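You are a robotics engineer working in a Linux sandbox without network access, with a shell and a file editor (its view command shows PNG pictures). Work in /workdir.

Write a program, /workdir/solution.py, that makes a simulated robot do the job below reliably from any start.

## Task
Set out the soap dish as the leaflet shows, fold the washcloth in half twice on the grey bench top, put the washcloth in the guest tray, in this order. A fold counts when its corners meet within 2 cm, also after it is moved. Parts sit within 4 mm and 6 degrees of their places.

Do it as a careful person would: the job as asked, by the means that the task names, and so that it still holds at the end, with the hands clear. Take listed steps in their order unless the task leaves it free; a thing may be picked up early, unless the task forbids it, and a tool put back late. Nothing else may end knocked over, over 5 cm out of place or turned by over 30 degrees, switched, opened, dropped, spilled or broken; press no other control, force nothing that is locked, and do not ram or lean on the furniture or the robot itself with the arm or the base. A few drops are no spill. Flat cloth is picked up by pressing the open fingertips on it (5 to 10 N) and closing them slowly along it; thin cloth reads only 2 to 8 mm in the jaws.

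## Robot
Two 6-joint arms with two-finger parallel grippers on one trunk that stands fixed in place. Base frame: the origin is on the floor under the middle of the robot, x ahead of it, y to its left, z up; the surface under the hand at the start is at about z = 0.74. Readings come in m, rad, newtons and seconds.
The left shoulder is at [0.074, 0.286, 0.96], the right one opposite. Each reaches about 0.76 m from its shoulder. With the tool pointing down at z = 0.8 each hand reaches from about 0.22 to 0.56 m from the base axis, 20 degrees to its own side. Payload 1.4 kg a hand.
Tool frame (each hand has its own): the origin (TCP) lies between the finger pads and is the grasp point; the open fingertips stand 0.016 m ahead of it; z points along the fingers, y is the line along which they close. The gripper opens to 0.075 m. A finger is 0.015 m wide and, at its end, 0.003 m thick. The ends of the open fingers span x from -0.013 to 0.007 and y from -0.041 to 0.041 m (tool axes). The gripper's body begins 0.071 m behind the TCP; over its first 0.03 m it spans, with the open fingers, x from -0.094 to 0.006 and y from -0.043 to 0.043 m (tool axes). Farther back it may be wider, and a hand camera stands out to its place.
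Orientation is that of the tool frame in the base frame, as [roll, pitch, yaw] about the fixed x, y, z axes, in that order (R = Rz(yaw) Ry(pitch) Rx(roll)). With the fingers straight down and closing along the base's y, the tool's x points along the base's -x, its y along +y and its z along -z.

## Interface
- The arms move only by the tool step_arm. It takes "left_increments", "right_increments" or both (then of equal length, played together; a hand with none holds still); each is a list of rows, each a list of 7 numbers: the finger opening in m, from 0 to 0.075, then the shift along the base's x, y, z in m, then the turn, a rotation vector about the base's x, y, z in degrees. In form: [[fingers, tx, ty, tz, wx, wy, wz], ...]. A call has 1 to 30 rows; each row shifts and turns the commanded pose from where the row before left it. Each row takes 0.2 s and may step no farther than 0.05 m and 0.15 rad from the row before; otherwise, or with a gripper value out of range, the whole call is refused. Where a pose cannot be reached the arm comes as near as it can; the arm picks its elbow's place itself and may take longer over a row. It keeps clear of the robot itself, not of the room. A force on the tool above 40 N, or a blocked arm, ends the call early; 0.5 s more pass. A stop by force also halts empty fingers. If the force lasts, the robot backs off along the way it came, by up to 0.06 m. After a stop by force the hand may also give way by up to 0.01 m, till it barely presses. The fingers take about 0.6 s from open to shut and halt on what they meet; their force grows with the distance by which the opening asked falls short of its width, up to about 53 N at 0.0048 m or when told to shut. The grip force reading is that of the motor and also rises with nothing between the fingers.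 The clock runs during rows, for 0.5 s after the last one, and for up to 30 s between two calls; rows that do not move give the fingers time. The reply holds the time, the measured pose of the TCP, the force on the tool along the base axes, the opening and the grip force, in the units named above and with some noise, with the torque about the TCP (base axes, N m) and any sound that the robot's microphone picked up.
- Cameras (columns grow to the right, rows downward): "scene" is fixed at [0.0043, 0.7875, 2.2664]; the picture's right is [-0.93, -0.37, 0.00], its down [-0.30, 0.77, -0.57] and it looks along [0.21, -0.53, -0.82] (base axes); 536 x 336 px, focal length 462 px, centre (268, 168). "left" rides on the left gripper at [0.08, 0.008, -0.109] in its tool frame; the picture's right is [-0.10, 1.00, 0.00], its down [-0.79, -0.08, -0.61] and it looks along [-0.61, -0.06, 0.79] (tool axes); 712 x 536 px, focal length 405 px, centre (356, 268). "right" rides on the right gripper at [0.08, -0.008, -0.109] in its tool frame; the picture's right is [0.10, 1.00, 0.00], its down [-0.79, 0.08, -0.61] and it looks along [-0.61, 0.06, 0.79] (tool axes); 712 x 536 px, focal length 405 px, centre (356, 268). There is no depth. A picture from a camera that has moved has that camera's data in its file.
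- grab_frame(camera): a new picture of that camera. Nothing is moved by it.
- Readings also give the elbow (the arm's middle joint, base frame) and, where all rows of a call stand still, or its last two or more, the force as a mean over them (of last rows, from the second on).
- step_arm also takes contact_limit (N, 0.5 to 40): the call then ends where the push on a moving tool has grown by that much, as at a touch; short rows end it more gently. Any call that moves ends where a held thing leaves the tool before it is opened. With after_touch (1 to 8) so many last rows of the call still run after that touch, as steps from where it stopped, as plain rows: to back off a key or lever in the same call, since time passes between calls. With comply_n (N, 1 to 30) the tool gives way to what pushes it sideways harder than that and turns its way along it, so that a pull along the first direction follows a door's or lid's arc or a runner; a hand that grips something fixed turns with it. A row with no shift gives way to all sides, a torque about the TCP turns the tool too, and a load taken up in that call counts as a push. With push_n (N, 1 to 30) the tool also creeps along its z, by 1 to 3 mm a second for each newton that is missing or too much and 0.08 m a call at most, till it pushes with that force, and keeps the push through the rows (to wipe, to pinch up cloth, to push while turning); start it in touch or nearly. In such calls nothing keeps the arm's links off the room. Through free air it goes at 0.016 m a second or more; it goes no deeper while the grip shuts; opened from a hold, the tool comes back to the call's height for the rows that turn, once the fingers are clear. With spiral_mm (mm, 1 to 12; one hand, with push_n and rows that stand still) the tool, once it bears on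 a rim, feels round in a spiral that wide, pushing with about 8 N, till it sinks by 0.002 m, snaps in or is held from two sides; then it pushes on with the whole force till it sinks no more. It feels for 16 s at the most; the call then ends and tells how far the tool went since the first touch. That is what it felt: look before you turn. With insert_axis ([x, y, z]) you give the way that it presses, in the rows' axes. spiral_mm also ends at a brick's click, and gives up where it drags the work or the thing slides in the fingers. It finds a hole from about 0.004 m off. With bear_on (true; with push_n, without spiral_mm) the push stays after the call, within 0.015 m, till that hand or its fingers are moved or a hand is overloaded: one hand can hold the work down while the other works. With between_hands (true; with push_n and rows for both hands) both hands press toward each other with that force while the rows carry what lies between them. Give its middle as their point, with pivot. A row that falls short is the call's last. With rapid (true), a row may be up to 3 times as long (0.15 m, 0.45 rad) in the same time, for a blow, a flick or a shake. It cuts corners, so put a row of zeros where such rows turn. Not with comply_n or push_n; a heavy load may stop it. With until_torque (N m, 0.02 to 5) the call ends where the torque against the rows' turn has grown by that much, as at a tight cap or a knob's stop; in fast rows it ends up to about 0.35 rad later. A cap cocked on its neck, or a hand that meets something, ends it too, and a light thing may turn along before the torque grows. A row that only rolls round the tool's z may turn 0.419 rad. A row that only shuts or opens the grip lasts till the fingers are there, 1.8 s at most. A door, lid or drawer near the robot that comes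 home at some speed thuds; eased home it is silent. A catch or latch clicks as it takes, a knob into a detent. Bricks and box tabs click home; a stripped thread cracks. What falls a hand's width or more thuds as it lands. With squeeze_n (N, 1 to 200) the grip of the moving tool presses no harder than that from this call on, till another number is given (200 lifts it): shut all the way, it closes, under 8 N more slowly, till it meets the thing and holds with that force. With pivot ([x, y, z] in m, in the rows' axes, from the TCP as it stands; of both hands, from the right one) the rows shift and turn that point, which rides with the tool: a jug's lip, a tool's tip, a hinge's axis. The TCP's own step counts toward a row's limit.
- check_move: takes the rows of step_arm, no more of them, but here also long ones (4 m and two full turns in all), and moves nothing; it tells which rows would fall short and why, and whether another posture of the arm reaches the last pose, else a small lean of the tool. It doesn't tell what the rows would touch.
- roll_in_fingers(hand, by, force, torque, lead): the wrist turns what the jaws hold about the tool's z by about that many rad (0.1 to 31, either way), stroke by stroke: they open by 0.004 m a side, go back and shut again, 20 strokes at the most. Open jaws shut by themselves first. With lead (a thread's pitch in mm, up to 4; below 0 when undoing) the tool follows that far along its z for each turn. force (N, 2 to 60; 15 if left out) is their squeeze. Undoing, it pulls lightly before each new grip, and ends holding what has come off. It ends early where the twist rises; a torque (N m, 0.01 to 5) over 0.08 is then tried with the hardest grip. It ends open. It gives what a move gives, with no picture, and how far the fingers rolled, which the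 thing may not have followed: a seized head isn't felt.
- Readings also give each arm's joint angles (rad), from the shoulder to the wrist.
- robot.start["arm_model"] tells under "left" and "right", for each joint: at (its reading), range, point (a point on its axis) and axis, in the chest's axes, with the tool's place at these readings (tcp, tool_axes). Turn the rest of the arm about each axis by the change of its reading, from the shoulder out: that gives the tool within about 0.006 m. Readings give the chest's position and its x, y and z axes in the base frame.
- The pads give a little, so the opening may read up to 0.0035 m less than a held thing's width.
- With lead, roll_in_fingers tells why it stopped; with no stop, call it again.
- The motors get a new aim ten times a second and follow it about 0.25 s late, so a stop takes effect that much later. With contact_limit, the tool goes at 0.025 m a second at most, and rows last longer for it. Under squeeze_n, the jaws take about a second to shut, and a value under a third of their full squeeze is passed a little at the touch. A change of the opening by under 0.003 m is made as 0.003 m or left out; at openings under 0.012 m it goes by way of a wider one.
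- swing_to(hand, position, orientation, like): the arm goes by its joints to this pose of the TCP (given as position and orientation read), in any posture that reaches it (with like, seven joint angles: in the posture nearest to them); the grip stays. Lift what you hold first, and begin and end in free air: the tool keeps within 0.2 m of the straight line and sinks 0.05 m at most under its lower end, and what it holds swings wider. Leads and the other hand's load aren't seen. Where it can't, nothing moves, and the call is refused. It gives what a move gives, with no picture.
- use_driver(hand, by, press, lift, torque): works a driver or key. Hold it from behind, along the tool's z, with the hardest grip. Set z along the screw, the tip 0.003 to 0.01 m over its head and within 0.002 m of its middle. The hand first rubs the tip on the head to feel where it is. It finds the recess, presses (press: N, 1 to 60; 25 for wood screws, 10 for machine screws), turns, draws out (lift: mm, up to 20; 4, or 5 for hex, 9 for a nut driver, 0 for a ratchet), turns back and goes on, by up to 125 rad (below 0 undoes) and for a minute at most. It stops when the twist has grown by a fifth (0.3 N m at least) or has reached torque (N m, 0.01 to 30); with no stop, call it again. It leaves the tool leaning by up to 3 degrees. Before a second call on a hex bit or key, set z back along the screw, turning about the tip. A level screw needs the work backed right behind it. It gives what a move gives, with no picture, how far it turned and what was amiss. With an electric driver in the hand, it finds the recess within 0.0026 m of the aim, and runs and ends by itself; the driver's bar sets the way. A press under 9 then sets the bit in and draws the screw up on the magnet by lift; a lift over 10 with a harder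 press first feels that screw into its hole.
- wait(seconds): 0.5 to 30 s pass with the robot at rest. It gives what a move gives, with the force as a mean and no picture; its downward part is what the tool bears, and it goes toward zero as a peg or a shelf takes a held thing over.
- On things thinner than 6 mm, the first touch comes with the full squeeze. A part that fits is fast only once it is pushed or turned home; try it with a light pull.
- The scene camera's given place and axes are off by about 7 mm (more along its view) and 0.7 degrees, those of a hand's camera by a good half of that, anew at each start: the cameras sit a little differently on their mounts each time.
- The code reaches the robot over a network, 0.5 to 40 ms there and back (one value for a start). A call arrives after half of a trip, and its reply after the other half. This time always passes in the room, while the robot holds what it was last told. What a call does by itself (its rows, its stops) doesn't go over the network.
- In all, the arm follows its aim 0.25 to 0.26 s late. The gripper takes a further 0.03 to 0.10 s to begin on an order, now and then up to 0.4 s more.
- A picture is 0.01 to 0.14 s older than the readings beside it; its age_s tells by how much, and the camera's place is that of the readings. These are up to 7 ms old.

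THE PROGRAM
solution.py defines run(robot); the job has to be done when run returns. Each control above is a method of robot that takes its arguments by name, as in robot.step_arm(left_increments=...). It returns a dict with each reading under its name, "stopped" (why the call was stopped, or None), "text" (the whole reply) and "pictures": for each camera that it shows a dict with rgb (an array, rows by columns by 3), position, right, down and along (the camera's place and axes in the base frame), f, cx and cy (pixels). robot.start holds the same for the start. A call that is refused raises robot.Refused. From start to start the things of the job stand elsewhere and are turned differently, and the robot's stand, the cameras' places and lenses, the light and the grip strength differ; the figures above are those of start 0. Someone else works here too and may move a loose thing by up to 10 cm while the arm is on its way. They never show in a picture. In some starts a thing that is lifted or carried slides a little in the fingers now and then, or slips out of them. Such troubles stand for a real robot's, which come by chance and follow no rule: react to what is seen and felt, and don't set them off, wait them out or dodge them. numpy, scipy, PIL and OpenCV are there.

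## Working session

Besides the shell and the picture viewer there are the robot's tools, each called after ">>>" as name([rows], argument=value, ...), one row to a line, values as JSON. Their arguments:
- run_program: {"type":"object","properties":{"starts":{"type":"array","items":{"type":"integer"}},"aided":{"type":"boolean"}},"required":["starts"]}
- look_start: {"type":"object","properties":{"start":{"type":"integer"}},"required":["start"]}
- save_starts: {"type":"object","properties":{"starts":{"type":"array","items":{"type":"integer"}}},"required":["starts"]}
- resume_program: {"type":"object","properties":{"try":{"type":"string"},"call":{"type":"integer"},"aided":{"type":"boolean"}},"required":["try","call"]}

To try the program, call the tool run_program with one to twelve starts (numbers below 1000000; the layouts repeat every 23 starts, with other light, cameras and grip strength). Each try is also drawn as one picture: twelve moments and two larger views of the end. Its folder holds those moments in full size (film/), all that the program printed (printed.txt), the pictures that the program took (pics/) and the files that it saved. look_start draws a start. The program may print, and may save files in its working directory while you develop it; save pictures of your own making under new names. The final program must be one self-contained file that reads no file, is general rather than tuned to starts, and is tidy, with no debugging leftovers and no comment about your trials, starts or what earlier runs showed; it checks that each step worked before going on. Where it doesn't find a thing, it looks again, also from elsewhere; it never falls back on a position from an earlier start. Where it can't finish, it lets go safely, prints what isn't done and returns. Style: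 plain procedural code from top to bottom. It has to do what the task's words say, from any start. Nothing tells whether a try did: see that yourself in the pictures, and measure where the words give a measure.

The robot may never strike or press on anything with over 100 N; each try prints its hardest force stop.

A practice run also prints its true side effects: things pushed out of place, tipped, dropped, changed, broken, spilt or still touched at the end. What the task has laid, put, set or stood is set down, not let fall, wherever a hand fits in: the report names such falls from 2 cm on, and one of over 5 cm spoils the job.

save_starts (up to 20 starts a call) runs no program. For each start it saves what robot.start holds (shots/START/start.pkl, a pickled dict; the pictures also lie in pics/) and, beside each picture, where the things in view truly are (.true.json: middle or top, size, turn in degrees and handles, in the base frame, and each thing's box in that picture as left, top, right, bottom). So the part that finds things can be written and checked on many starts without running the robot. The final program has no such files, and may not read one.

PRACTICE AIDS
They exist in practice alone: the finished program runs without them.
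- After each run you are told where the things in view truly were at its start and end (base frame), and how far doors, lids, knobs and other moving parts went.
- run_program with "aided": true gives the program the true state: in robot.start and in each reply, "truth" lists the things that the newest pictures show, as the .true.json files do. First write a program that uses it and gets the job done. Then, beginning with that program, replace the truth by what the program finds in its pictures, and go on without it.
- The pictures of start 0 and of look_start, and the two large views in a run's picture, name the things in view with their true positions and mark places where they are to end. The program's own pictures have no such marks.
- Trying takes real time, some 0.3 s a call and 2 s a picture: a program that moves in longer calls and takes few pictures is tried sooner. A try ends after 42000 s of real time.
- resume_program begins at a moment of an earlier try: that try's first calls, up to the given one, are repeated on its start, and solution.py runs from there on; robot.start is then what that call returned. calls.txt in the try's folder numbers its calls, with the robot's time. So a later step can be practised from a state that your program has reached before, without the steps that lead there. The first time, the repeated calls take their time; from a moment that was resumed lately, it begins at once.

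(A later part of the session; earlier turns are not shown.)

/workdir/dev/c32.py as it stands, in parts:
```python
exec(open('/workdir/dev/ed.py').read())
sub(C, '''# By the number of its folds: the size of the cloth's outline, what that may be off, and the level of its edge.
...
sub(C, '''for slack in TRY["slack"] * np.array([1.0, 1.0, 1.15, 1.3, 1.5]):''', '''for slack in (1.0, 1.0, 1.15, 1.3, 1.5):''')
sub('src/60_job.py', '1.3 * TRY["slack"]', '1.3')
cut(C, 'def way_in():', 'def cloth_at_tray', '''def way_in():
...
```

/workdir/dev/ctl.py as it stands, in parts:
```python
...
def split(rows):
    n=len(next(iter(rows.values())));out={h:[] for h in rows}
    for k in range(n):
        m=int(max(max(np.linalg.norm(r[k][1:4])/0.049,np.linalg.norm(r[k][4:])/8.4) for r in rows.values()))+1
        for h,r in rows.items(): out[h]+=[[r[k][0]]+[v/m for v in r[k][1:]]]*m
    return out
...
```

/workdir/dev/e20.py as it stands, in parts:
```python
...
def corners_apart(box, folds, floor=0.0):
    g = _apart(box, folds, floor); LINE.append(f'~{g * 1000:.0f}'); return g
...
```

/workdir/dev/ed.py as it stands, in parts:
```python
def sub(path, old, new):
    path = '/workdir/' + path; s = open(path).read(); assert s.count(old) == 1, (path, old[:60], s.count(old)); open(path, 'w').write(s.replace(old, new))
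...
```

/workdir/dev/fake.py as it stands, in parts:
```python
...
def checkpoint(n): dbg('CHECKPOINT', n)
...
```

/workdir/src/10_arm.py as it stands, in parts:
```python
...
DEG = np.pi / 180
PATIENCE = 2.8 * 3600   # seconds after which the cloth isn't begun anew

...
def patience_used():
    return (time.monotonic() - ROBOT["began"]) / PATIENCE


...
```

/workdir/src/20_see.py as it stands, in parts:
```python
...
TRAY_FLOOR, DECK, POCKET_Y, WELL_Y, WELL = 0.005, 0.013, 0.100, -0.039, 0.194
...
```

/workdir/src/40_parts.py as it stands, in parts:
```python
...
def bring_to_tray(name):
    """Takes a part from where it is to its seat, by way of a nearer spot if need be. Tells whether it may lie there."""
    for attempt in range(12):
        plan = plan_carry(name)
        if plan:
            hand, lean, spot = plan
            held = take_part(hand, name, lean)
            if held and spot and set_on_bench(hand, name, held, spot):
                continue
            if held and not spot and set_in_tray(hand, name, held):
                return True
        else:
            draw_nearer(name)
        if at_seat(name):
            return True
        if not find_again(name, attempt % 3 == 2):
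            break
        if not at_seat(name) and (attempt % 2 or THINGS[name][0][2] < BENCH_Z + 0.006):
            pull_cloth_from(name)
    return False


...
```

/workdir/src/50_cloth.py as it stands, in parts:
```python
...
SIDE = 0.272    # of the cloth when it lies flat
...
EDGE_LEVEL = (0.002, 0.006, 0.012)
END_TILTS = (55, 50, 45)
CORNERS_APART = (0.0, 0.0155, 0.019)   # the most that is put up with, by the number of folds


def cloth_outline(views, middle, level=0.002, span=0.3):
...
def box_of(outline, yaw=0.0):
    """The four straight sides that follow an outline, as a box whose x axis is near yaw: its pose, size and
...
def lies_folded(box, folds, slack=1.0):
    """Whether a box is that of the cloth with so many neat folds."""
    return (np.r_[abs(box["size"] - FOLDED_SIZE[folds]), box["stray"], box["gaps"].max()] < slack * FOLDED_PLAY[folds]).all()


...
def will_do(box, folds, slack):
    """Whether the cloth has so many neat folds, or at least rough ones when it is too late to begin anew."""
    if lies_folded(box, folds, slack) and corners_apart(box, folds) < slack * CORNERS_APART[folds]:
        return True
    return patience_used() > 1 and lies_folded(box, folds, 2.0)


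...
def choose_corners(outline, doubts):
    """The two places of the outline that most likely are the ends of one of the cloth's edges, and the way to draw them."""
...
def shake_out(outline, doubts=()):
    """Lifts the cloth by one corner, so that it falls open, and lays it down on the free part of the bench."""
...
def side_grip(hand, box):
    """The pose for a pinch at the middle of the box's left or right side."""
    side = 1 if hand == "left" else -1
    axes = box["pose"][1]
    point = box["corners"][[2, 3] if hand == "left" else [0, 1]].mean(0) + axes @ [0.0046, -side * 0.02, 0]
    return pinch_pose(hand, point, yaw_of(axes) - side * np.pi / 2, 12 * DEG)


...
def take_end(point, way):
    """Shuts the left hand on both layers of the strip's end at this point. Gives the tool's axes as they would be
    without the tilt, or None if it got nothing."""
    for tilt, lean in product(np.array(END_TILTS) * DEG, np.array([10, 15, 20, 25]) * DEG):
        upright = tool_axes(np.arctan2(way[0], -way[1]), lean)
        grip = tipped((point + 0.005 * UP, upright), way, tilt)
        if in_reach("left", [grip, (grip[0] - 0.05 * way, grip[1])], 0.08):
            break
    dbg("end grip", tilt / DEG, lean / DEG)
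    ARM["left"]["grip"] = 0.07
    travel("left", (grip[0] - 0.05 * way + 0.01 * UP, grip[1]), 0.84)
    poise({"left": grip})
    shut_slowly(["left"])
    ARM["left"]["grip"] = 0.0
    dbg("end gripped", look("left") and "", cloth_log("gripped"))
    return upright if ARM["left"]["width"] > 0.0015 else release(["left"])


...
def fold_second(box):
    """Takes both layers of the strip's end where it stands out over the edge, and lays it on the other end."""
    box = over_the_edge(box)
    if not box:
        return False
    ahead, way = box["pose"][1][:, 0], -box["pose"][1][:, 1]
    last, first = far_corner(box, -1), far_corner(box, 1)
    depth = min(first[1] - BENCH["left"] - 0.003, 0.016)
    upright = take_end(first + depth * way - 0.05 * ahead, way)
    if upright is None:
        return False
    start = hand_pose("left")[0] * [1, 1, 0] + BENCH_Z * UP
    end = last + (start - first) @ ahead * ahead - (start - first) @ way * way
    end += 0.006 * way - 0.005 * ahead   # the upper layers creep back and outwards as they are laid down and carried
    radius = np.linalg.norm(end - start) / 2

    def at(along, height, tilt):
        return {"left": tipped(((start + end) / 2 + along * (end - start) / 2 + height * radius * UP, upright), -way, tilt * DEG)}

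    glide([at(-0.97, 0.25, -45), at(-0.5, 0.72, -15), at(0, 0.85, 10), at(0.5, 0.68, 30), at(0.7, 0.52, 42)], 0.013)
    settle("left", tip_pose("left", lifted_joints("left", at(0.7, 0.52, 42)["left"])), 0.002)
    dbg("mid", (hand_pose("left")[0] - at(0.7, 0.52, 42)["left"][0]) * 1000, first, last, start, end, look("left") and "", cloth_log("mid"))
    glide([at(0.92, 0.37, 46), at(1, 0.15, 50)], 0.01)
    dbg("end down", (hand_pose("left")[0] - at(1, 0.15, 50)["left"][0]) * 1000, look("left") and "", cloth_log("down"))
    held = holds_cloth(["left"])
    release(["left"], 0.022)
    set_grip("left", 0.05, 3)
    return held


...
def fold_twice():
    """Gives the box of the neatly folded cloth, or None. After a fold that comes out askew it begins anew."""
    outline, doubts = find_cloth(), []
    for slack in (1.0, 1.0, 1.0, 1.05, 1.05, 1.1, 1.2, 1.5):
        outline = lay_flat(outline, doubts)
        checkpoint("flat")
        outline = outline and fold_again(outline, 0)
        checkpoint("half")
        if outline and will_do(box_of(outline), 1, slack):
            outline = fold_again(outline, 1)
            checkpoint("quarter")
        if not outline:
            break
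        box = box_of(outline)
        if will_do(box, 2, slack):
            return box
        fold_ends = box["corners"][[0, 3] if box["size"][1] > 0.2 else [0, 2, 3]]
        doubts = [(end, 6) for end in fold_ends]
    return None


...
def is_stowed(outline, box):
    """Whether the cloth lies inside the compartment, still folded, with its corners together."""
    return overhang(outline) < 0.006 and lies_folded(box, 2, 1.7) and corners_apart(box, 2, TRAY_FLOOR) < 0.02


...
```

```bash
cd /workdir; cp -r src src_before_047; cat > /tmp/e.py <<'EOF'
exec(open('/workdir/dev/ed.py').read())
J='src/60_job.py'
sub(C,'END_TILTS = (55, 50, 45)\n','')
sub(C,'product(np.array(END_TILTS) * DEG,','product(np.array([70, 62, 55, 50, 45]) * DEG,')
sub(C,'end += 0.006 * way - 0.005 * ahead','end += 0.005 * way - 0.003 * ahead')
sub(C,'axes @ [0.0046, -side * 0.02, 0]','axes @ [CLOTH["aim"], -side * 0.02, 0]')
sub(C,'''            checkpoint("quarter")
        if not outline:
            break
''','''            checkpoint("quarter")
        else:
            CLOTH["aim"] = 0.0035 - CLOTH["aim"]   # another aim, lest the fold goes askew in the same way again
        if not outline:
            break
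''')
sub(C,'''CORNERS_APART = (0.0, 0.0155, 0.019)   # the most that is put up with, by the number of folds
''','''CORNERS_APART = (0.0, 0.0155, 0.019)   # the most that is put up with, by the number of folds
CLOTH = {"aim": 0.003}                 # how far beyond the middle of its sides it is pinched for the first fold
''')
sub(C,'''    if lies_folded(box, folds, slack) and corners_apart(box, folds) < slack * CORNERS_APART[folds]:
        return True
''','''    far_side = np.linalg.norm(box["corners"][2] - box["corners"][1])
    overshot = folds == 2 and far_side > SIDE / 2 + slack * 0.0115   # the upper layers then hide the lower ones' ends
    if lies_folded(box, folds, slack) and not overshot and corners_apart(box, folds) < slack * CORNERS_APART[folds]:
        return True
''')
sub(C,'''    for attempt in range(12):
        if not outline or lies_folded(box_of(outline), 0, 1.1 + 0.15 * attempt):
            return outline
        if patience_used() > 1.25:
            break
        choice = choose_corners(outline, doubts)
        if not choice or len(doubts) > 4 or (attempt == 0 and outline["area"] < 0.31 * SIDE ** 2):
            shake_out(outline, doubts)
            doubts = []
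''','''    shares = []   # how much of the cloth lay open before each attempt since the last shake
    for attempt in range(14):
        if not outline or lies_folded(box_of(outline), 0, 1.1 + 0.15 * attempt):
            return outline
        if patience_used() > 1.13:
            break
        shares.append(outline["area"] / SIDE ** 2)
        stuck = len(shares) > 2 and np.ptp(shares[-3:]) < 0.06 and shares[-1] < 0.9
        choice = choose_corners(outline, doubts)
        if not choice or stuck or len(doubts) > 4 or (attempt == 0 and shares[0] < 0.31):
            shake_out(outline, doubts)
            doubts, shares = [], []
''')
sub(C,'corners_apart(box, 2, TRAY_FLOOR) < 0.02\n','corners_apart(box, 2, TRAY_FLOOR) < 0.0195\n')
EOF
python3 /tmp/e.py; grep -n "PATIENCE" src/*.py; sed -i 's/^PATIENCE = 2.8 \* 3600 /PATIENCE = 3.3 * 3600 /' src/10_arm.py; grep -n "PATIENCE" src/*.py; diff -r src_before_047 src | head -80; python3 dev/build.py dev/e16.py; cd dev; timeout 500 python3 fake.py 032_start61 "ROBOT['began']=time.monotonic(); SHUT[0]=0.008; b=fold_twice(); s=put_in_tray(b); print('RESULT', s and is_stowed(*s))" 2>&1 | tail -3 | cut -c1-200
```

```text
src/10_arm.py:23:PATIENCE = 2.8 * 3600   # seconds after which the cloth isn't begun anew
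src/10_arm.py:215:    return (time.monotonic() - ROBOT["began"]) / PATIENCE
src/10_arm.py:23:PATIENCE = 3.3 * 3600   # seconds after which the cloth isn't begun anew
src/10_arm.py:215:    return (time.monotonic() - ROBOT["began"]) / PATIENCE
diff -r src_before_047/10_arm.py src/10_arm.py
23c23
< PATIENCE = 2.8 * 3600   # seconds after which the cloth isn't begun anew
---
> PATIENCE = 3.3 * 3600   # seconds after which the cloth isn't begun anew
diff -r src_before_047/50_cloth.py src/50_cloth.py
14d13
< END_TILTS = (55, 50, 45)
15a15
> CLOTH = {"aim": 0.003}                 # how far beyond the middle of its sides it is pinched for the first fold
150c150,152
<     if lies_folded(box, folds, slack) and corners_apart(box, folds) < slack * CORNERS_APART[folds]:
---
>     far_side = np.linalg.norm(box["corners"][2] - box["corners"][1])
>     overshot = folds == 2 and far_side > SIDE / 2 + slack * 0.0115   # the upper layers then hide the lower ones' ends
>     if lies_folded(box, folds, slack) and not overshot and corners_apart(box, folds) < slack * CORNERS_APART[folds]:
483c485,486
<     for attempt in range(12):
---
>     shares = []   # how much of the cloth lay open before each attempt since the last shake
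>     for attempt in range(14):
486c489
<         if patience_used() > 1.25:
---
>         if patience_used() > 1.13:
487a491,492
>         shares.append(outline["area"] / SIDE ** 2)
>         stuck = len(shares) > 2 and np.ptp(shares[-3:]) < 0.06 and shares[-1] < 0.9
489c494
<         if not choice or len(doubts) > 4 or (attempt == 0 and outline["area"] < 0.31 * SIDE ** 2):
---
>         if not choice or stuck or len(doubts) > 4 or (attempt == 0 and shares[0] < 0.31):
491c496
<             doubts = []
---
>             doubts, shares = [], []
521c526
<     point = box["corners"][[2, 3] if hand == "left" else [0, 1]].mean(0) + axes @ [0.0046, -side * 0.02, 0]
---
>     point = box["corners"][[2, 3] if hand == "left" else [0, 1]].mean(0) + axes @ [CLOTH["aim"], -side * 0.02, 0]
590c595
<     for tilt, lean in product(np.array(END_TILTS) * DEG, np.array([10, 15, 20, 25]) * DEG):
---
>     for tilt, lean in product(np.array([70, 62, 55, 50, 45]) * DEG, np.array([10, 15, 20, 25]) * DEG):
633c638
<     end += 0.006 * way - 0.005 * ahead   # the upper layers creep back and outwards as they are laid down and carried
---
>     end += 0.005 * way - 0.003 * ahead   # the upper layers creep back and outwards as they are laid down and carried
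670a676,677
>         else:
>             CLOTH["aim"] = 0.0035 - CLOTH["aim"]   # another aim, lest the fold goes askew in the same way again
820c827
<     return overhang(outline) < 0.006 and lies_folded(box, 2, 1.7) and corners_apart(box, 2, TRAY_FLOOR) < 0.02
---
>     return overhang(outline) < 0.006 and lies_folded(box, 2, 1.7) and corners_apart(box, 2, TRAY_FLOOR) < 0.0195
RESULT True
time 396.59999999999997 calls 502 cpu 5.833653374
```

```bash
cd /workdir; cat src/10_arm.py
```

```text
"""Sets out the soap dish, folds the washcloth in half twice and lays it in the guest tray.

The arms' readings are some degrees off, so both arms are first calibrated on pictures of the
tray. Every thing is then measured again from close by before it is taken or set down, and each
step is checked in a new picture. Lengths are in m, angles in rad, places in the base frame.
"""
import time
from itertools import permutations, product

import cv2
import numpy as np
from scipy import ndimage
from scipy.optimize import least_squares
from scipy.spatial.distance import cdist
from scipy.spatial.transform import Rotation

HANDS = ("left", "right")
OTHER = {"left": "right", "right": "left"}
BENCH_Z = 0.74
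UP = np.array([0.0, 0.0, 1.0])
LEVEL = np.eye(3)
DEG = np.pi / 180
PATIENCE = 3.3 * 3600   # seconds after which the cloth isn't begun anew

ROBOT = {}    # the link to the robot, its last reply and when the job began
ARM = {}      # by hand: model, calibration and state of the command
THINGS = {}   # by name: where the thing was last measured
MARKS = {}    # by name: the things that haven't been moved since, as landmarks
SIGHTS = []   # measurements of landmarks, for the calibration
BENCH = {}    # the bench top's front and left edges
ASKEW = {}    # by name: how a seated part lies off its place, in the tray's axes


# ------------------------------------------------------------------ geometry

def turn(vector):
    return cv2.Rodrigues(np.asarray(vector, float))[0]


def turn_of(matrix):
    return Rotation.from_matrix(matrix).as_rotvec()


def yaw_matrix(yaw):
    return turn([0, 0, yaw])


def yaw_of(matrix):
    return np.arctan2(matrix[1, 0], matrix[0, 0])


def wrap(angle, period=2 * np.pi):
    return (angle + period / 2) % period - period / 2


def unit(vector):
    return vector / (np.linalg.norm(vector, axis=-1, keepdims=True) + 1e-12)


def heading(yaw):
    return np.array([np.cos(yaw), np.sin(yaw), 0.0])


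def compose(a, b):
    """Poses are pairs of a position and a rotation matrix."""
    return a[0] + a[1] @ b[0], a[1] @ b[1]


def inverse(a):
    return -a[1].T @ a[0], a[1].T


def flat_pose(x, y, z, yaw):
    return np.array([x, y, z], float), yaw_matrix(yaw)


def apart(a, b, lever=0.06):
    """The distance of two poses, with their turn counted at this lever."""
    return np.linalg.norm(np.r_[a[0] - b[0], lever * turn_of(a[1] @ b[1].T)])


def raised(pose, height):
    return pose[0] + height * UP, pose[1]


def tipped(pose, way, tilt):
    """The fingertips' pose with the fingers tipped so that they point along way."""
    return pose[0], turn(np.cross(way, UP) * tilt) @ pose[1]


# ------------------------------------------------------------------ the arms

JOINTS = [0, 1, 3, 4, 5, 6]
UPRIGHT = np.array([0, 0, 1, 1, 1, 0]) * np.pi / 2
DOWN = np.diag([-1.0, 1.0, -1.0])
TIP = np.array([-0.001, 0.0, 0.016])   # between the fingertips, in the tool frame
OPEN = 0.075
FRICTION = np.array([0.0055, 0.021, 0.016, 0.010, 0.009, 0.010])   # how far a joint trails
STIFFNESS = np.array([80.0, 80.0, 80.0, 10.0, 10.0, 10.0])         # of the joints, in N m/rad

# Spread of an arm's errors: joint zeros, shift and tilt of its base, shift and turn of its hand, sag.
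ERROR_SPREAD = np.r_[np.array([1, 1.5, 1.5, 3, 3, 3]) * DEG, [0.008] * 3, [0.6 * DEG] * 2,
                     [0.003] * 3, [1.5 * DEG] * 3, [0.02] * 2]


def tool_axes(yaw, lean=0.0, side=0.0):
    """Fingers down and closing across the heading yaw; lean tips them towards that heading."""
    return yaw_matrix(yaw) @ turn([side, 0, 0]) @ turn([0, -lean, 0]) @ DOWN


def chain(hand, q):
    """The model's TCP pose at these joint angles, with a point and the axis of each joint."""
    arm = ARM[hand]
    pose, points, axes = (np.zeros(3), np.eye(3)), [], []
    for point, axis, angle in zip(arm["point"], arm["axis"], q - arm["at"]):
        points.append(pose[0] + pose[1] @ point)
        axes.append(pose[1] @ axis)
        step = turn(axis * angle)
        pose = compose(pose, (point - step @ point, step))
    return compose(pose, arm["tcp"]), np.array(points), np.array(axes)


def model_joints(hand, positions, axes):
    """Joint angles that give these TCP poses in the model; a stretched arm where too far."""
    tcp, points, joint_axes = ARM[hand]["upright"]
    wrist = np.array([points[3, 0], points[3, 1], points[4, 2]])
    fore = points[3] - points[2]
    upper, lower = np.linalg.norm(points[2] - points[1]), np.linalg.norm(fore)
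    w = positions + axes @ (DOWN.T @ (wrist - tcp[0])) - np.r_[points[0, :2], points[1, 2]]
    swing = np.arctan2(w[:, 1], w[:, 0])
    local = Rotation.from_rotvec(np.outer(-swing, UP)).as_matrix() @ axes @ DOWN.T
    pitch = np.arctan2(local[:, 0, 2], local[:, 2, 2])
    tilt = -np.arcsin(np.clip(local[:, 1, 2], -1, 1))
    roll = np.arctan2(local[:, 1, 0], local[:, 1, 1])
    drop = points[3, 2] - wrist[2]
    out = np.hypot(w[:, 0], w[:, 1]) - (points[1, 0] - points[0, 0]) + drop * np.sin(pitch)
    high = w[:, 2] + drop * np.cos(pitch)
    bend = np.arccos(np.clip((out ** 2 + high ** 2 - upper ** 2 - lower ** 2) / (2 * upper * lower), -1, 1))
    shoulder = np.arctan2(out, high) - np.arctan2(lower * np.sin(bend), upper + lower * np.cos(bend))
    elbow = bend - np.arctan2(fore[0], fore[2])
    return UPRIGHT + np.c_[swing * np.sign(joint_axes[0, 2]), shoulder, elbow, pitch - shoulder - elbow,
                           tilt * np.sign(joint_axes[4, 0]), roll * np.sign(joint_axes[5, 2])]


def sag_levers(q):
    """Rough level distance of the wrist from the shoulder and from the elbow."""
    fore = 0.25 * np.sin(q[..., 1] + q[..., 2] - 0.24)
    return np.stack([0.26 * np.sin(q[..., 1]) + fore - 0.35, fore - 0.2], -1)


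def error_frames(hand):
    error, shoulder = ARM[hand]["error"], ARM[hand]["upright"][1][1]
    tilt = turn([error[9], error[10], 0])
    return (shoulder - tilt @ shoulder + error[6:9], tilt), (TIP + error[11:14], turn(error[14:17]))


def tip_pose(hand, q, with_twists=False):
    """Calibrated pose of the fingertips; on request also its twist for each of the arm's errors."""
    error, levers = ARM[hand]["error"], sag_levers(q)
    base, mount = error_frames(hand)
    tcp, points, axes = chain(hand, q + error[:6] + np.r_[0, error[17:] * levers, 0, 0, 0])
    pose = compose(compose(base, tcp), mount)
    if not with_twists:
        return pose
    joints = np.c_[np.cross(axes, pose[0] - base[0] - points @ base[1].T), axes]
    level, none = np.eye(3)[:2], np.zeros((3, 3))
    return pose, np.r_[joints, np.c_[np.eye(3), none], np.c_[np.cross(level, pose[0] - points[1]), level],
                       np.c_[pose[1].T, none], np.c_[none, pose[1].T], joints[1:3] * levers[:, None]].T


def joints_for(hand, poses):
    """Joint readings that put the fingertips at these poses, and how much room the joints have left."""
    error = ARM[hand]["error"]
    base, mount = (inverse(frame) for frame in error_frames(hand))
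    positions, axes = np.array([p[0] for p in poses]), np.array([p[1] for p in poses])
    q = model_joints(hand, (positions + axes @ mount[0]) @ base[1].T + base[0], base[1] @ axes @ mount[1])
    q -= error[:6]
    q[:, 1:3] -= error[17:] * sag_levers(q)
    low, high = ARM[hand]["range"].T
    return np.clip(q, low, high), np.minimum(q - low, high - q).min(1)


def in_reach(hand, poses, room=0.03):
    return joints_for(hand, poses)[1].min() > room


def camera_room(hand, poses):
    """How far the hand's camera keeps ahead of the robot's own stand at these poses."""
    return np.array([position[0] + axes[0] @ ARM[hand]["camera"][0] for position, axes in poses]) - 0.21


def hand_pose(hand):
    return tip_pose(hand, ARM[hand]["q"])


def read_tcp(reply, hand):
    return (np.array(reply[hand + "_position"]),
            Rotation.from_euler("xyz", reply[hand + "_orientation"]).as_matrix())


def take_reading(reply):
    ROBOT["reply"] = reply
    for hand in HANDS:
        arm, (position, axes) = ARM[hand], read_tcp(reply, hand)
        q = model_joints(hand, position[None], axes[None])[0]
        arm.update(lead=arm["lead"] + arm.get("q", q) - q, q=q, width=reply[hand + "_grip_width"])


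def camera_pose(picture):
    axes = np.array([picture["right"], picture["down"], picture["along"]], float).T
    return np.array(picture["position"], float), Rotation.from_matrix(axes).as_matrix()


def patience_used():
    return (time.monotonic() - ROBOT["began"]) / PATIENCE


def set_up(robot):
    ROBOT.update(link=robot, began=time.monotonic())
    for store in (THINGS, MARKS, SIGHTS, BENCH):
        store.clear()
    ASKEW.update({name: np.zeros(6) for name in PARTS})
    start = robot.start
    chest = np.array(start["chest position"])
    for hand in HANDS:
        model = start["arm_model"][hand]
        limits = np.array(model["range"])[JOINTS] + np.outer(FRICTION + 0.012, [1, -1])
        limits[2, 0] = 0.69   # the elbow stays bent, since a stretched arm is hard to steer
        tips = compose(read_tcp(start, hand), (TIP, np.eye(3)))
        ARM[hand] = {
            "at": np.array(model["at"])[JOINTS], "range": limits,
            "point": np.array(model["point"])[JOINTS] + chest, "axis": unit(np.array(model["axis"])[JOINTS]),
            "tcp": (np.array(model["tcp"]) + chest, Rotation.from_matrix(np.array(model["tool_axes"]).T).as_matrix()),
            "camera": compose(inverse(tips), camera_pose(start["pictures"][hand])),
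            "error": np.zeros(len(ERROR_SPREAD)), "grip": OPEN}
        forget_lead(hand)
        ARM[hand]["upright"] = chain(hand, UPRIGHT)
    take_reading(start)


# ------------------------------------------------------------------ moving

def forget_lead(hand):
    """After a stop the command stands about at the reading, until the joints show how they trail it."""
    ARM[hand].update(lead=np.zeros(6), bias=np.zeros(6), unsure=np.ones(6, bool))


def send(rows, **options):
    """Plays rows for one or both hands and tells whether they ran in full."""
    count = len(next(iter(rows.values())))
    for first in range(0, count, 30):
        lists = {hand + "_increments": np.asarray(part[first:first + 30], float).tolist()
                 for hand, part in rows.items()}
        reply = ROBOT["link"].step_arm(**lists, **options)
        take_reading(reply)
        if reply["stopped"] or "out of reach" in reply["text"]:
            for hand in rows:
                forget_lead(hand)
            return False
    return True


def still_rows(openings):
    return [[opening, 0, 0, 0, 0, 0, 0] for opening in openings]


def rows_along(hand, commands):
    """Rows that take the hand's command through these joint angles."""
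    arm = ARM[hand]
    poses = [chain(hand, q)[0] for q in [arm["q"] + arm["lead"], *commands]]
    return np.array([np.r_[arm["grip"], b[0] - a[0], turn_of(b[1] @ a[1].T) / DEG] for a, b in zip(poses, poses[1:])])


def send_commands(commands, rest=1, **options):
    rows = {hand: rows_along(hand, path) for hand, path in commands.items()}
    sizes = np.max([np.maximum(np.linalg.norm(r[:, 1:4], axis=1) / 0.049, np.linalg.norm(r[:, 4:], axis=1) / 8.4)
                    for r in rows.values()], axis=0)
    pieces = sizes.astype(int) + 1
    for hand, part in rows.items():
        part[:, 1:] /= pieces[:, None]
        rows[hand] = list(np.repeat(part, pieces, axis=0)) + still_rows([ARM[hand]["grip"]] * rest)
    if not send(rows, **options):
        return False
    for hand, path in commands.items():
        ARM[hand]["lead"] = path[-1] - ARM[hand]["q"]
    return True


def follow(paths, touching=False, push=0.0, rest=1, **options):
    """Takes the joints along these paths. Each command leads its joint by what friction holds back,
    and by as much more as presses the fingertips down with the force push."""
    commands, ways, biases, before = {}, {}, {}, {hand: ARM[hand]["q"] for hand in paths}
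    for hand, path in paths.items():
        aim, lead, way = ARM[hand]["q"], ARM[hand]["lead"] - ARM[hand]["bias"], np.zeros(6)
        biases[hand] = -push * tip_pose(hand, path[-1], True)[1][2, :6] / STIFFNESS
        commands[hand] = []
        for q in path:
            moves = abs(q - aim) > 0.0015
            way = np.where(moves, np.sign(q - aim), way)
            pull = np.clip(way * lead, 0.85 * FRICTION, 2.5 * FRICTION) if len(path) == 1 else FRICTION
            lead = np.where(moves, way * pull, lead)
            aim = np.where(moves, q, aim)
            commands[hand].append(aim + lead + biases[hand])
        ways[hand] = way
    if not send_commands(commands, rest, **options):
        return False
    for hand in paths:
        arm = ARM[hand]
        arm["bias"] = biases[hand]
        if not touching and not push:
            gone = abs(arm["q"] - before[hand]) * (ways[hand] != 0)
            trust = (gone > 0.004) * np.where(arm["unsure"], 1.0, np.where(gone > 0.1, 0.6, 0.2))
            arm["lead"] += trust * (ways[hand] * FRICTION - arm["lead"])
            arm["unsure"] &= trust == 0
    return True


def eased(count):
    """Fractions of a move that starts briskly and ends gently."""
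    share = np.arange(1, count + 1) / count
    return np.sin(share * np.pi / 2) if count > 2 else share


def between(a, b, share):
    return a[0] + share * (b[0] - a[0]), turn(share * turn_of(b[1] @ a[1].T)) @ a[1]


def move(targets, step=0.025, within=None, **options):
    """Moves the fingertips in straight lines; with within, goes on until they are that near."""
    starts = {hand: hand_pose(hand) for hand in targets}
    count = 1 + int(max(max(np.linalg.norm(pose[0] - starts[hand][0]) / step,
                            np.linalg.norm(turn_of(pose[1] @ starts[hand][1].T)) / 0.1)
                        for hand, pose in targets.items()))
    done = follow({hand: joints_for(hand, [between(starts[hand], pose, s) for s in eased(count)])[0]
                   for hand, pose in targets.items()}, **options)
    for hand, pose in targets.items() if within else ():
        settle(hand, pose, within)
    return done


def miss(hand, pose):
    return apart(hand_pose(hand), pose)


def nudge(hand, point, shift, yaw=0.0):
    """Shifts a point that rides with the hand by a little, and turns it. The wrist sticks least, so it does
    the work; the shoulder joins in only to change the height."""
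    pose, twists = tip_pose(hand, ARM[hand]["q"], True)
    speeds = np.r_[twists[:3, :6] + np.cross(twists[3:, :6].T, point - pose[0]).T, twists[5:, :6]]
    aims, joints = ([0, 1, 2, 3], [1, 3, 4, 5]) if shift[2] else ([0, 1, 3], [3, 4, 5])
    q, (low, high) = ARM[hand]["q"].copy(), ARM[hand]["range"].T
    q[joints] += np.linalg.solve(speeds[np.ix_(aims, joints)], np.r_[shift, yaw][aims])
    if (q < low - 0.005).any() or (q > high + 0.005).any():
        q = joints_for(hand, [(pose[0] + shift, yaw_matrix(yaw) @ pose[1])])[0][0]
    return follow({hand: [np.clip(q, low, high)]})


def settle(hand, pose, within):
    """Makes up for what the fingertips still miss of a pose near by, till they are about this near to it."""
    for slack in within * np.array([1, 1, 1, 1.3, 1.7, 2.5]):
        now = hand_pose(hand)
        shift, twist = pose[0] - now[0], turn_of(pose[1] @ now[1].T)
        if np.linalg.norm(shift) > 0.016 or np.linalg.norm(twist[:2]) > 25 * slack:
            follow({hand: joints_for(hand, [pose])[0]})
        elif np.linalg.norm([*shift, 0.04 * twist[2]]) > slack:
            nudge(hand, now[0], shift * [1, 1, abs(shift[2]) > 0.7 * slack], twist[2])
        else:
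            break


def press(hands, force):
    """Lowers the fingertips onto what is just beneath them, and presses with this force."""
    for _ in range(5):
        before = {hand: hand_pose(hand) for hand in hands}
        follow({hand: joints_for(hand, [raised(before[hand], -0.001)])[0] for hand in hands}, push=force, rest=0)
        if all(before[hand][0][2] - hand_pose(hand)[0][2] < 0.0015 for hand in hands):
            break


def travel(hand, pose, height=0.0):
    """Goes to a pose by the joints; on the way the fingertips keep above height and both ends."""
    for _ in range(3):
        now, width = hand_pose(hand), ARM[hand]["width"]
        far = np.linalg.norm((pose[0] - now[0])[:2]) > 0.03 or np.linalg.norm(turn_of(pose[1] @ now[1].T)) > 0.4
        floor = max(min(now[0][2], pose[0][2]), height if far else 0.0)
        stops = [ARM[hand]["q"]] + [lifted_joints(hand, end, floor) for end in (now, pose)]
        stops.append(joints_for(hand, [pose])[0][0])
        path = []
        for leg, (a, b) in enumerate(zip(stops, stops[1:])):
            size = np.max(abs(b - a) / [0.08, 0.08, 0.1, 0.12, 0.12, 0.13])
            for share in eased(int(size * 1.3) + 2) if size > 0.02 else ():
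                q = a + share * (b - a)
                path.append(lifted_joints(hand, tip_pose(hand, q), floor) if leg == 1 else q)
        if not path or follow({hand: path}, rest=2):
            return True
        if ARM[hand]["grip"] == 0 and ARM[hand]["width"] < 0.7 * width:
            break   # what it held is gone
    return False


def lifted_joints(hand, pose, floor=0.0):
    """Joint angles for this pose, raised to floor if lower. The tool tips outwards to spare the arm,
    and stays short of a place that is too far even so."""
    position = np.r_[pose[0][:2], max(pose[0][2], floor)]
    away, tips = unit((position - ARM[hand]["point"][0]) * [1, 1, 0]), np.arange(0, 1.2, 0.01)
    axes = Rotation.from_rotvec(np.outer(tips, np.cross(away, UP))).as_matrix() @ pose[1]
    for short in np.arange(0, 0.3, 0.01):
        q, room = joints_for(hand, [(position - short * away, tool) for tool in axes])
        stretched = q[:, 2] <= ARM[hand]["range"][2, 0]
        if not stretched.all():
            break
    return q[np.argmin(tips + 20 * np.maximum(-room, 0) + np.maximum(0.85 - q[:, 2], 0) + 100 * stretched)]


def set_grip(hand, opening, rows=4, **options):
    ARM[hand]["grip"] = opening
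    return any(send({hand: still_rows([opening] * rows)}, **options) for _ in range(3))


def back_off(hand, height=0.05):
    move({hand: tip_pose(hand, lifted_joints(hand, raised(hand_pose(hand), height)))}, 0.012)


def park(hand):
    """Takes the arm out to its own side, clear of the other one."""
    yaw = (0.35 if hand == "left" else -0.35)
    pose = np.r_[ARM[hand]["point"][0][:2], 0.98] + 0.22 * heading(yaw), tool_axes(yaw, 5 * DEG)
    if np.linalg.norm(hand_pose(hand)[0] - pose[0]) > 0.04:
        travel(hand, pose, 0.87)
```

```bash
cd /workdir; sed -i 's/time\.monotonic()/time.time()/' src/10_arm.py; python3 dev/build.py; wc -l solution.py; cat > dev/lint.py <<'EOF'
import ast,builtins,symtable,re
src=open('/workdir/solution.py').read(); tree=ast.parse(src)
top=symtable.symtable(src,'s','exec'); G={s.get_name() for s in top.get_symbols() if s.is_assigned() or s.is_imported() or s.is_namespace()}
def walk(t):
    for s in t.get_symbols():
        if s.is_global() and s.is_referenced() and s.get_name() not in G and not hasattr(builtins,s.get_name()): print('UNDEFINED',t.get_name(),s.get_name())
    for c in t.get_children(): walk(c)
walk(top)
loads=[n.id for n in ast.walk(tree) if isinstance(n,ast.Name) and isinstance(n.ctx,ast.Load)]
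print('unused globals',[g for g in G if g not in loads])
for f in tree.body:
    if isinstance(f,ast.FunctionDef):
        st={n.id for n in ast.walk(f) if isinstance(n,ast.Name) and isinstance(n.ctx,ast.Store)}|{a.arg for a in f.args.args}
        ld={n.id for n in ast.walk(f) if isinstance(n,ast.Name) and isinstance(n.ctx,ast.Load)}
        if st-ld-{'_'}: print('unused in',f.name,st-ld-{'_'})
names=[f.name for f in tree.body if isinstance(f,ast.FunctionDef)]; print('dups',{n for n in names if names.count(n)>1})
print('long lines',sum(len(l)>130 for l in src.split('\n')), 'words',re.findall(r'dbg|checkpoint|truth|open\(|pickle|print\(',src))
EOF
python3 dev/lint.py; cat dev/hooks.py | head -80; cat dev/fake.py | head -40
```

```text
2512 solution.py
unused globals ['run', 'on_plane']
dups set()
long lines 4 words ['print(']
# ---------------- dev hooks (never in the final file)
import pickle, os, time, json, traceback
np.set_printoptions(precision=4, suppress=True, linewidth=220)
_LOG = open('dbg.txt', 'w')
_FLOG = open('force.txt', 'w')
_T0 = time.process_time()
def dbg(*a):
    n = ROBOT['link'].n if ROBOT else 0
    print(f'[{n}]', *[(f'{x:.4f}' if isinstance(x, (float, np.floating)) else x) for x in a], file=_LOG, flush=True)
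def ps(p): return f'({p[0][0]:.4f} {p[0][1]:.4f} {p[0][2]:.4f} | {yaw_of(p[1])/DEG:.1f})'
class Proxy:
    def __init__(s, robot, n=0):
        s.r = robot; s.start = robot.start; s.Refused = robot.Refused; s.n = n; s.truth = {}; s.note(robot.start)
    def note(s, r):
        for t in r.get('truth') or []:
            s.truth[t['name'] + ('' if 'centre' in t else ' top')] = t
    def __getattr__(s, name):
        f = getattr(s.r, name)
        def g(**k):
            r = f(**k); s.n += 1; s.note(r)
            if name != 'grab_frame' and 'left_contact_force' in r:
                print(s.n, round(r['time_s'], 1), *[(h[0], np.round(r[h + '_contact_force']).tolist(), np.round(np.array(r[h + '_joint angles'])[JOINTS], 2).tolist(), r[h + '_grip_width']) for h in HANDS if h + '_increments' in k], file=_FLOG, flush=True)
            if r.get('stopped') or 'out of reach' in r.get('text', ''):
                dbg('STOP', r.get('stopped'), [l[:300] for l in r['text'].split('\n') if not l.startswith(('left_', 'right_', 'chest', 'time_s', 'stopped'))])
            for line in r.get('text', '').split('\n'):
                if 'heard' in line.lower() or 'sound' in line.lower() or 'thud' in line.lower(): dbg('SOUND', line[:200])
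            return r
        return g
_NAMES = {'tray': 'guest tray', 'dish': 'soap dish', 'rest': 'slatted soap rest', 'soap': 'soap bar'}
def true_pose(n):
    t = ROBOT['link'].truth.get(_NAMES[n])
    return t and flat_pose(*t['centre'][:2], t['foot_top_z'][0], t['yaw'] * DEG)
def true_lie(n):
    p, t = true_pose(n), true_pose('tray')
    if not p or not t: return ''
    tr = ROBOT['link'].truth[_NAMES[n]]; o = compose(inverse(seat_of(n, t)), p)
    return f"TRUE {(o[0] * 1000).round(1)} yaw {wrap(yaw_of(o[1]), np.pi) / DEG:.1f} tilt {tr['tilt']}"
def true_cloth():
    t = ROBOT['link'].truth.get('washcloth')
    return t and np.array(t['own_corners'])
_VIEWS = []
_look = look
def look(camera):
    v = _look(camera); L = ROBOT['link']
    _VIEWS.append({'n': L.n, 'camera': camera, 'q': v.get('q'), 'width': v.get('width'), 'f': v['f'], 'centre': v['centre'], 'pose': v['pose'],
                   'truth': dict(L.truth), 'error': {h: ARM[h]['error'] for h in HANDS}, 'mount': {h: ARM[h]['camera'] for h in HANDS},
                   'qs': {h: ARM[h]['q'] for h in HANDS}, 'widths': {h: ARM[h]['width'] for h in HANDS},
                   'things': dict(THINGS), 'bench': dict(BENCH)})
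    v['n'] = L.n
    pickle.dump((ARM, _VIEWS), open('views.pkl', 'wb'))
    return v
def checkpoint(name):
    L = ROBOT['link']
    set_grip('left', ARM['left']['grip'], 1)
    pickle.dump((ARM, THINGS, MARKS, SIGHTS, BENCH, L.n, L.truth), open(f'state_{name}.pkl', 'wb'))
    dbg('CHECKPOINT', name, 'call', L.n, 'cpu', time.process_time() - _T0)
def restore(robot, path):
    a, t, m, s, b, n, truth = pickle.load(open(path, 'rb'))
    ARM.update(a); THINGS.update(t); MARKS.update(m); SIGHTS.extend(s); BENCH.update(b)
    ROBOT['link'] = Proxy(robot, n); ROBOT['link'].truth = truth | ROBOT['link'].truth
    for h in HANDS: ARM[h]['range'][2, 0] = 0.69; ARM[h].setdefault('bias', np.zeros(6))
    take_reading(robot.start)
def resume_state(robot, pattern):
    import glob
    best = None
    for path in glob.glob('/workdir/runs/' + pattern):
        a = pickle.load(open(path, 'rb'))[0]; ARM.update(a)
        d = sum(np.linalg.norm(chain(h, a[h]['q'])[0][0] - np.array(robot.start[h + '_position'])) for h in HANDS)
        if best is None or d < best[0]: best = d, path
    restore(robot, best[1]); dbg('restored', best)
    return int(best[1].split('_start')[1].split('/')[0])
def start_number(): return int(os.getcwd().split('_start')[-1])
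def cloth_log(tag, cam='scene'):
    t = ROBOT['link'].truth.get('washcloth')
    if not t: return ''
    look(cam); t = ROBOT['link'].truth.get('washcloth')
    c = np.array(t['own_corners']); c[:, 2] -= BENCH_Z
    d = lambda i, j: int(round(np.linalg.norm(c[i] - c[j]) * 1000))
    dbg('CLOTH', tag, (c * 1000).round().astype(int).tolist(), 'd03', d(0, 3), 'd12', d(1, 2), 'd01', d(0, 1), 'd23', d(2, 3), 'd02', d(0, 2), 'd13', d(1, 3), 'open', t['lies_open'], 'top', round(t['top_z'] - BENCH_Z, 3),
        'w', [ARM[h]['width'] for h in HANDS], 't', ROBOT['reply']['time_s'])
# offline stand-in: exact kinematics, cloth drawn as a polygon that follows a script. usage: fake.py run variant
import sys, os, pickle, glob
os.makedirs('/tmp/fake_start0', exist_ok=True); os.chdir('/tmp/fake_start0')
exec(compile(open('/workdir/solution.py').read(), '/workdir/solution.py', 'exec'))
SHUT = [0.004]
class Fake:
    class Refused(Exception): pass
    def __init__(s, run):
        s.a, t, m, si, b, n, s.truth0 = pickle.load(open(f'/workdir/runs/{run}/state_parts.pkl', 'rb'))
        ARM.update(s.a); s.cmd = {h: chain(h, s.a[h]['q'])[0] for h in HANDS}; s.w = {h: 0.05 for h in HANDS}
        s.pics = pickle.load(open(f'/workdir/shots/{int(run.split("start")[1]) % 23}/start.pkl', 'rb'))['pictures']
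        s.t = 0; c = np.array(s.truth0['washcloth']['own_corners']); s.poly = np.array([c[2], c[1], c[1] + [0.02, 0.1, 0], c[3]]); s.start = s.reply(); s.low = 9
    def reply(s):
        r = {'stopped': None, 'text': '', 'time_s': s.t}
        for h in HANDS:
            r.update({h + '_position': s.cmd[h][0].tolist(), h + '_orientation': Rotation.from_matrix(s.cmd[h][1]).as_euler('xyz').tolist(), h + '_grip_width': s.w[h], h + '_contact_force': [0, 0, 0], h + '_joint angles': [0] * 7})
        r['truth'] = [dict(s.truth0['washcloth'], lies_open=1.0, own_corners=np.tile(s.poly[0], (4, 1)).tolist())]
        return r
    def step_arm(s, **k):
        for h in HANDS:
            rows = k.get(h + '_increments', [])
            assert len(rows) <= 30 and (h + '_increments' not in k or rows)
            for row in rows:
                assert 0 <= row[0] <= 0.075 and np.linalg.norm(row[1:4]) <= 0.05 and np.linalg.norm(row[4:]) * DEG <= 0.15, row
                s.cmd[h] = s.cmd[h][0] + row[1:4], turn(np.array(row[4:]) * DEG) @ s.cmd[h][1]; s.w[h] = max(row[0], SHUT[0])
        if 'left_increments' in k and 'right_increments' in k: assert len(k['left_increments']) == len(k['right_increments'])
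        s.t += 0.5 + 0.2 * max(len(k.get(h + '_increments', [])) for h in HANDS)
        return s.reply()
    def grab_frame(s, camera):
        p = dict(s.pics[camera]); im = np.full(p['rgb'].shape, 130, np.uint8)
        pose = compose(hand_pose(camera), ARM[camera]['camera']) if camera in HANDS else camera_pose(p)
        P = np.concatenate([np.linspace(a, b, 20) for a, b in zip(s.poly, np.roll(s.poly, 1, 0))]); P[:, 2] = 0.742
        u = project({'pose': pose, 'f': p['f'], 'centre': np.array([p['cx'], p['cy']]) - 0.5}, P)
        cv2.fillPoly(im, [np.clip(u, -5000, 5000).round().astype(np.int32)], (60, 130, 90)); p['rgb'] = im
        return s.reply() | {'pictures': {camera: p}}
F = Fake(sys.argv[1]); restore(F, f'/workdir/runs/{sys.argv[1]}/state_parts.pkl')
# no friction in the stand-in
FRICTION[:] = 0; STIFFNESS[:] = 1e5
for h in HANDS: ARM[h]['lead'][:] = 0
ASKEW.update({n: np.zeros(6) for n in PARTS})
```

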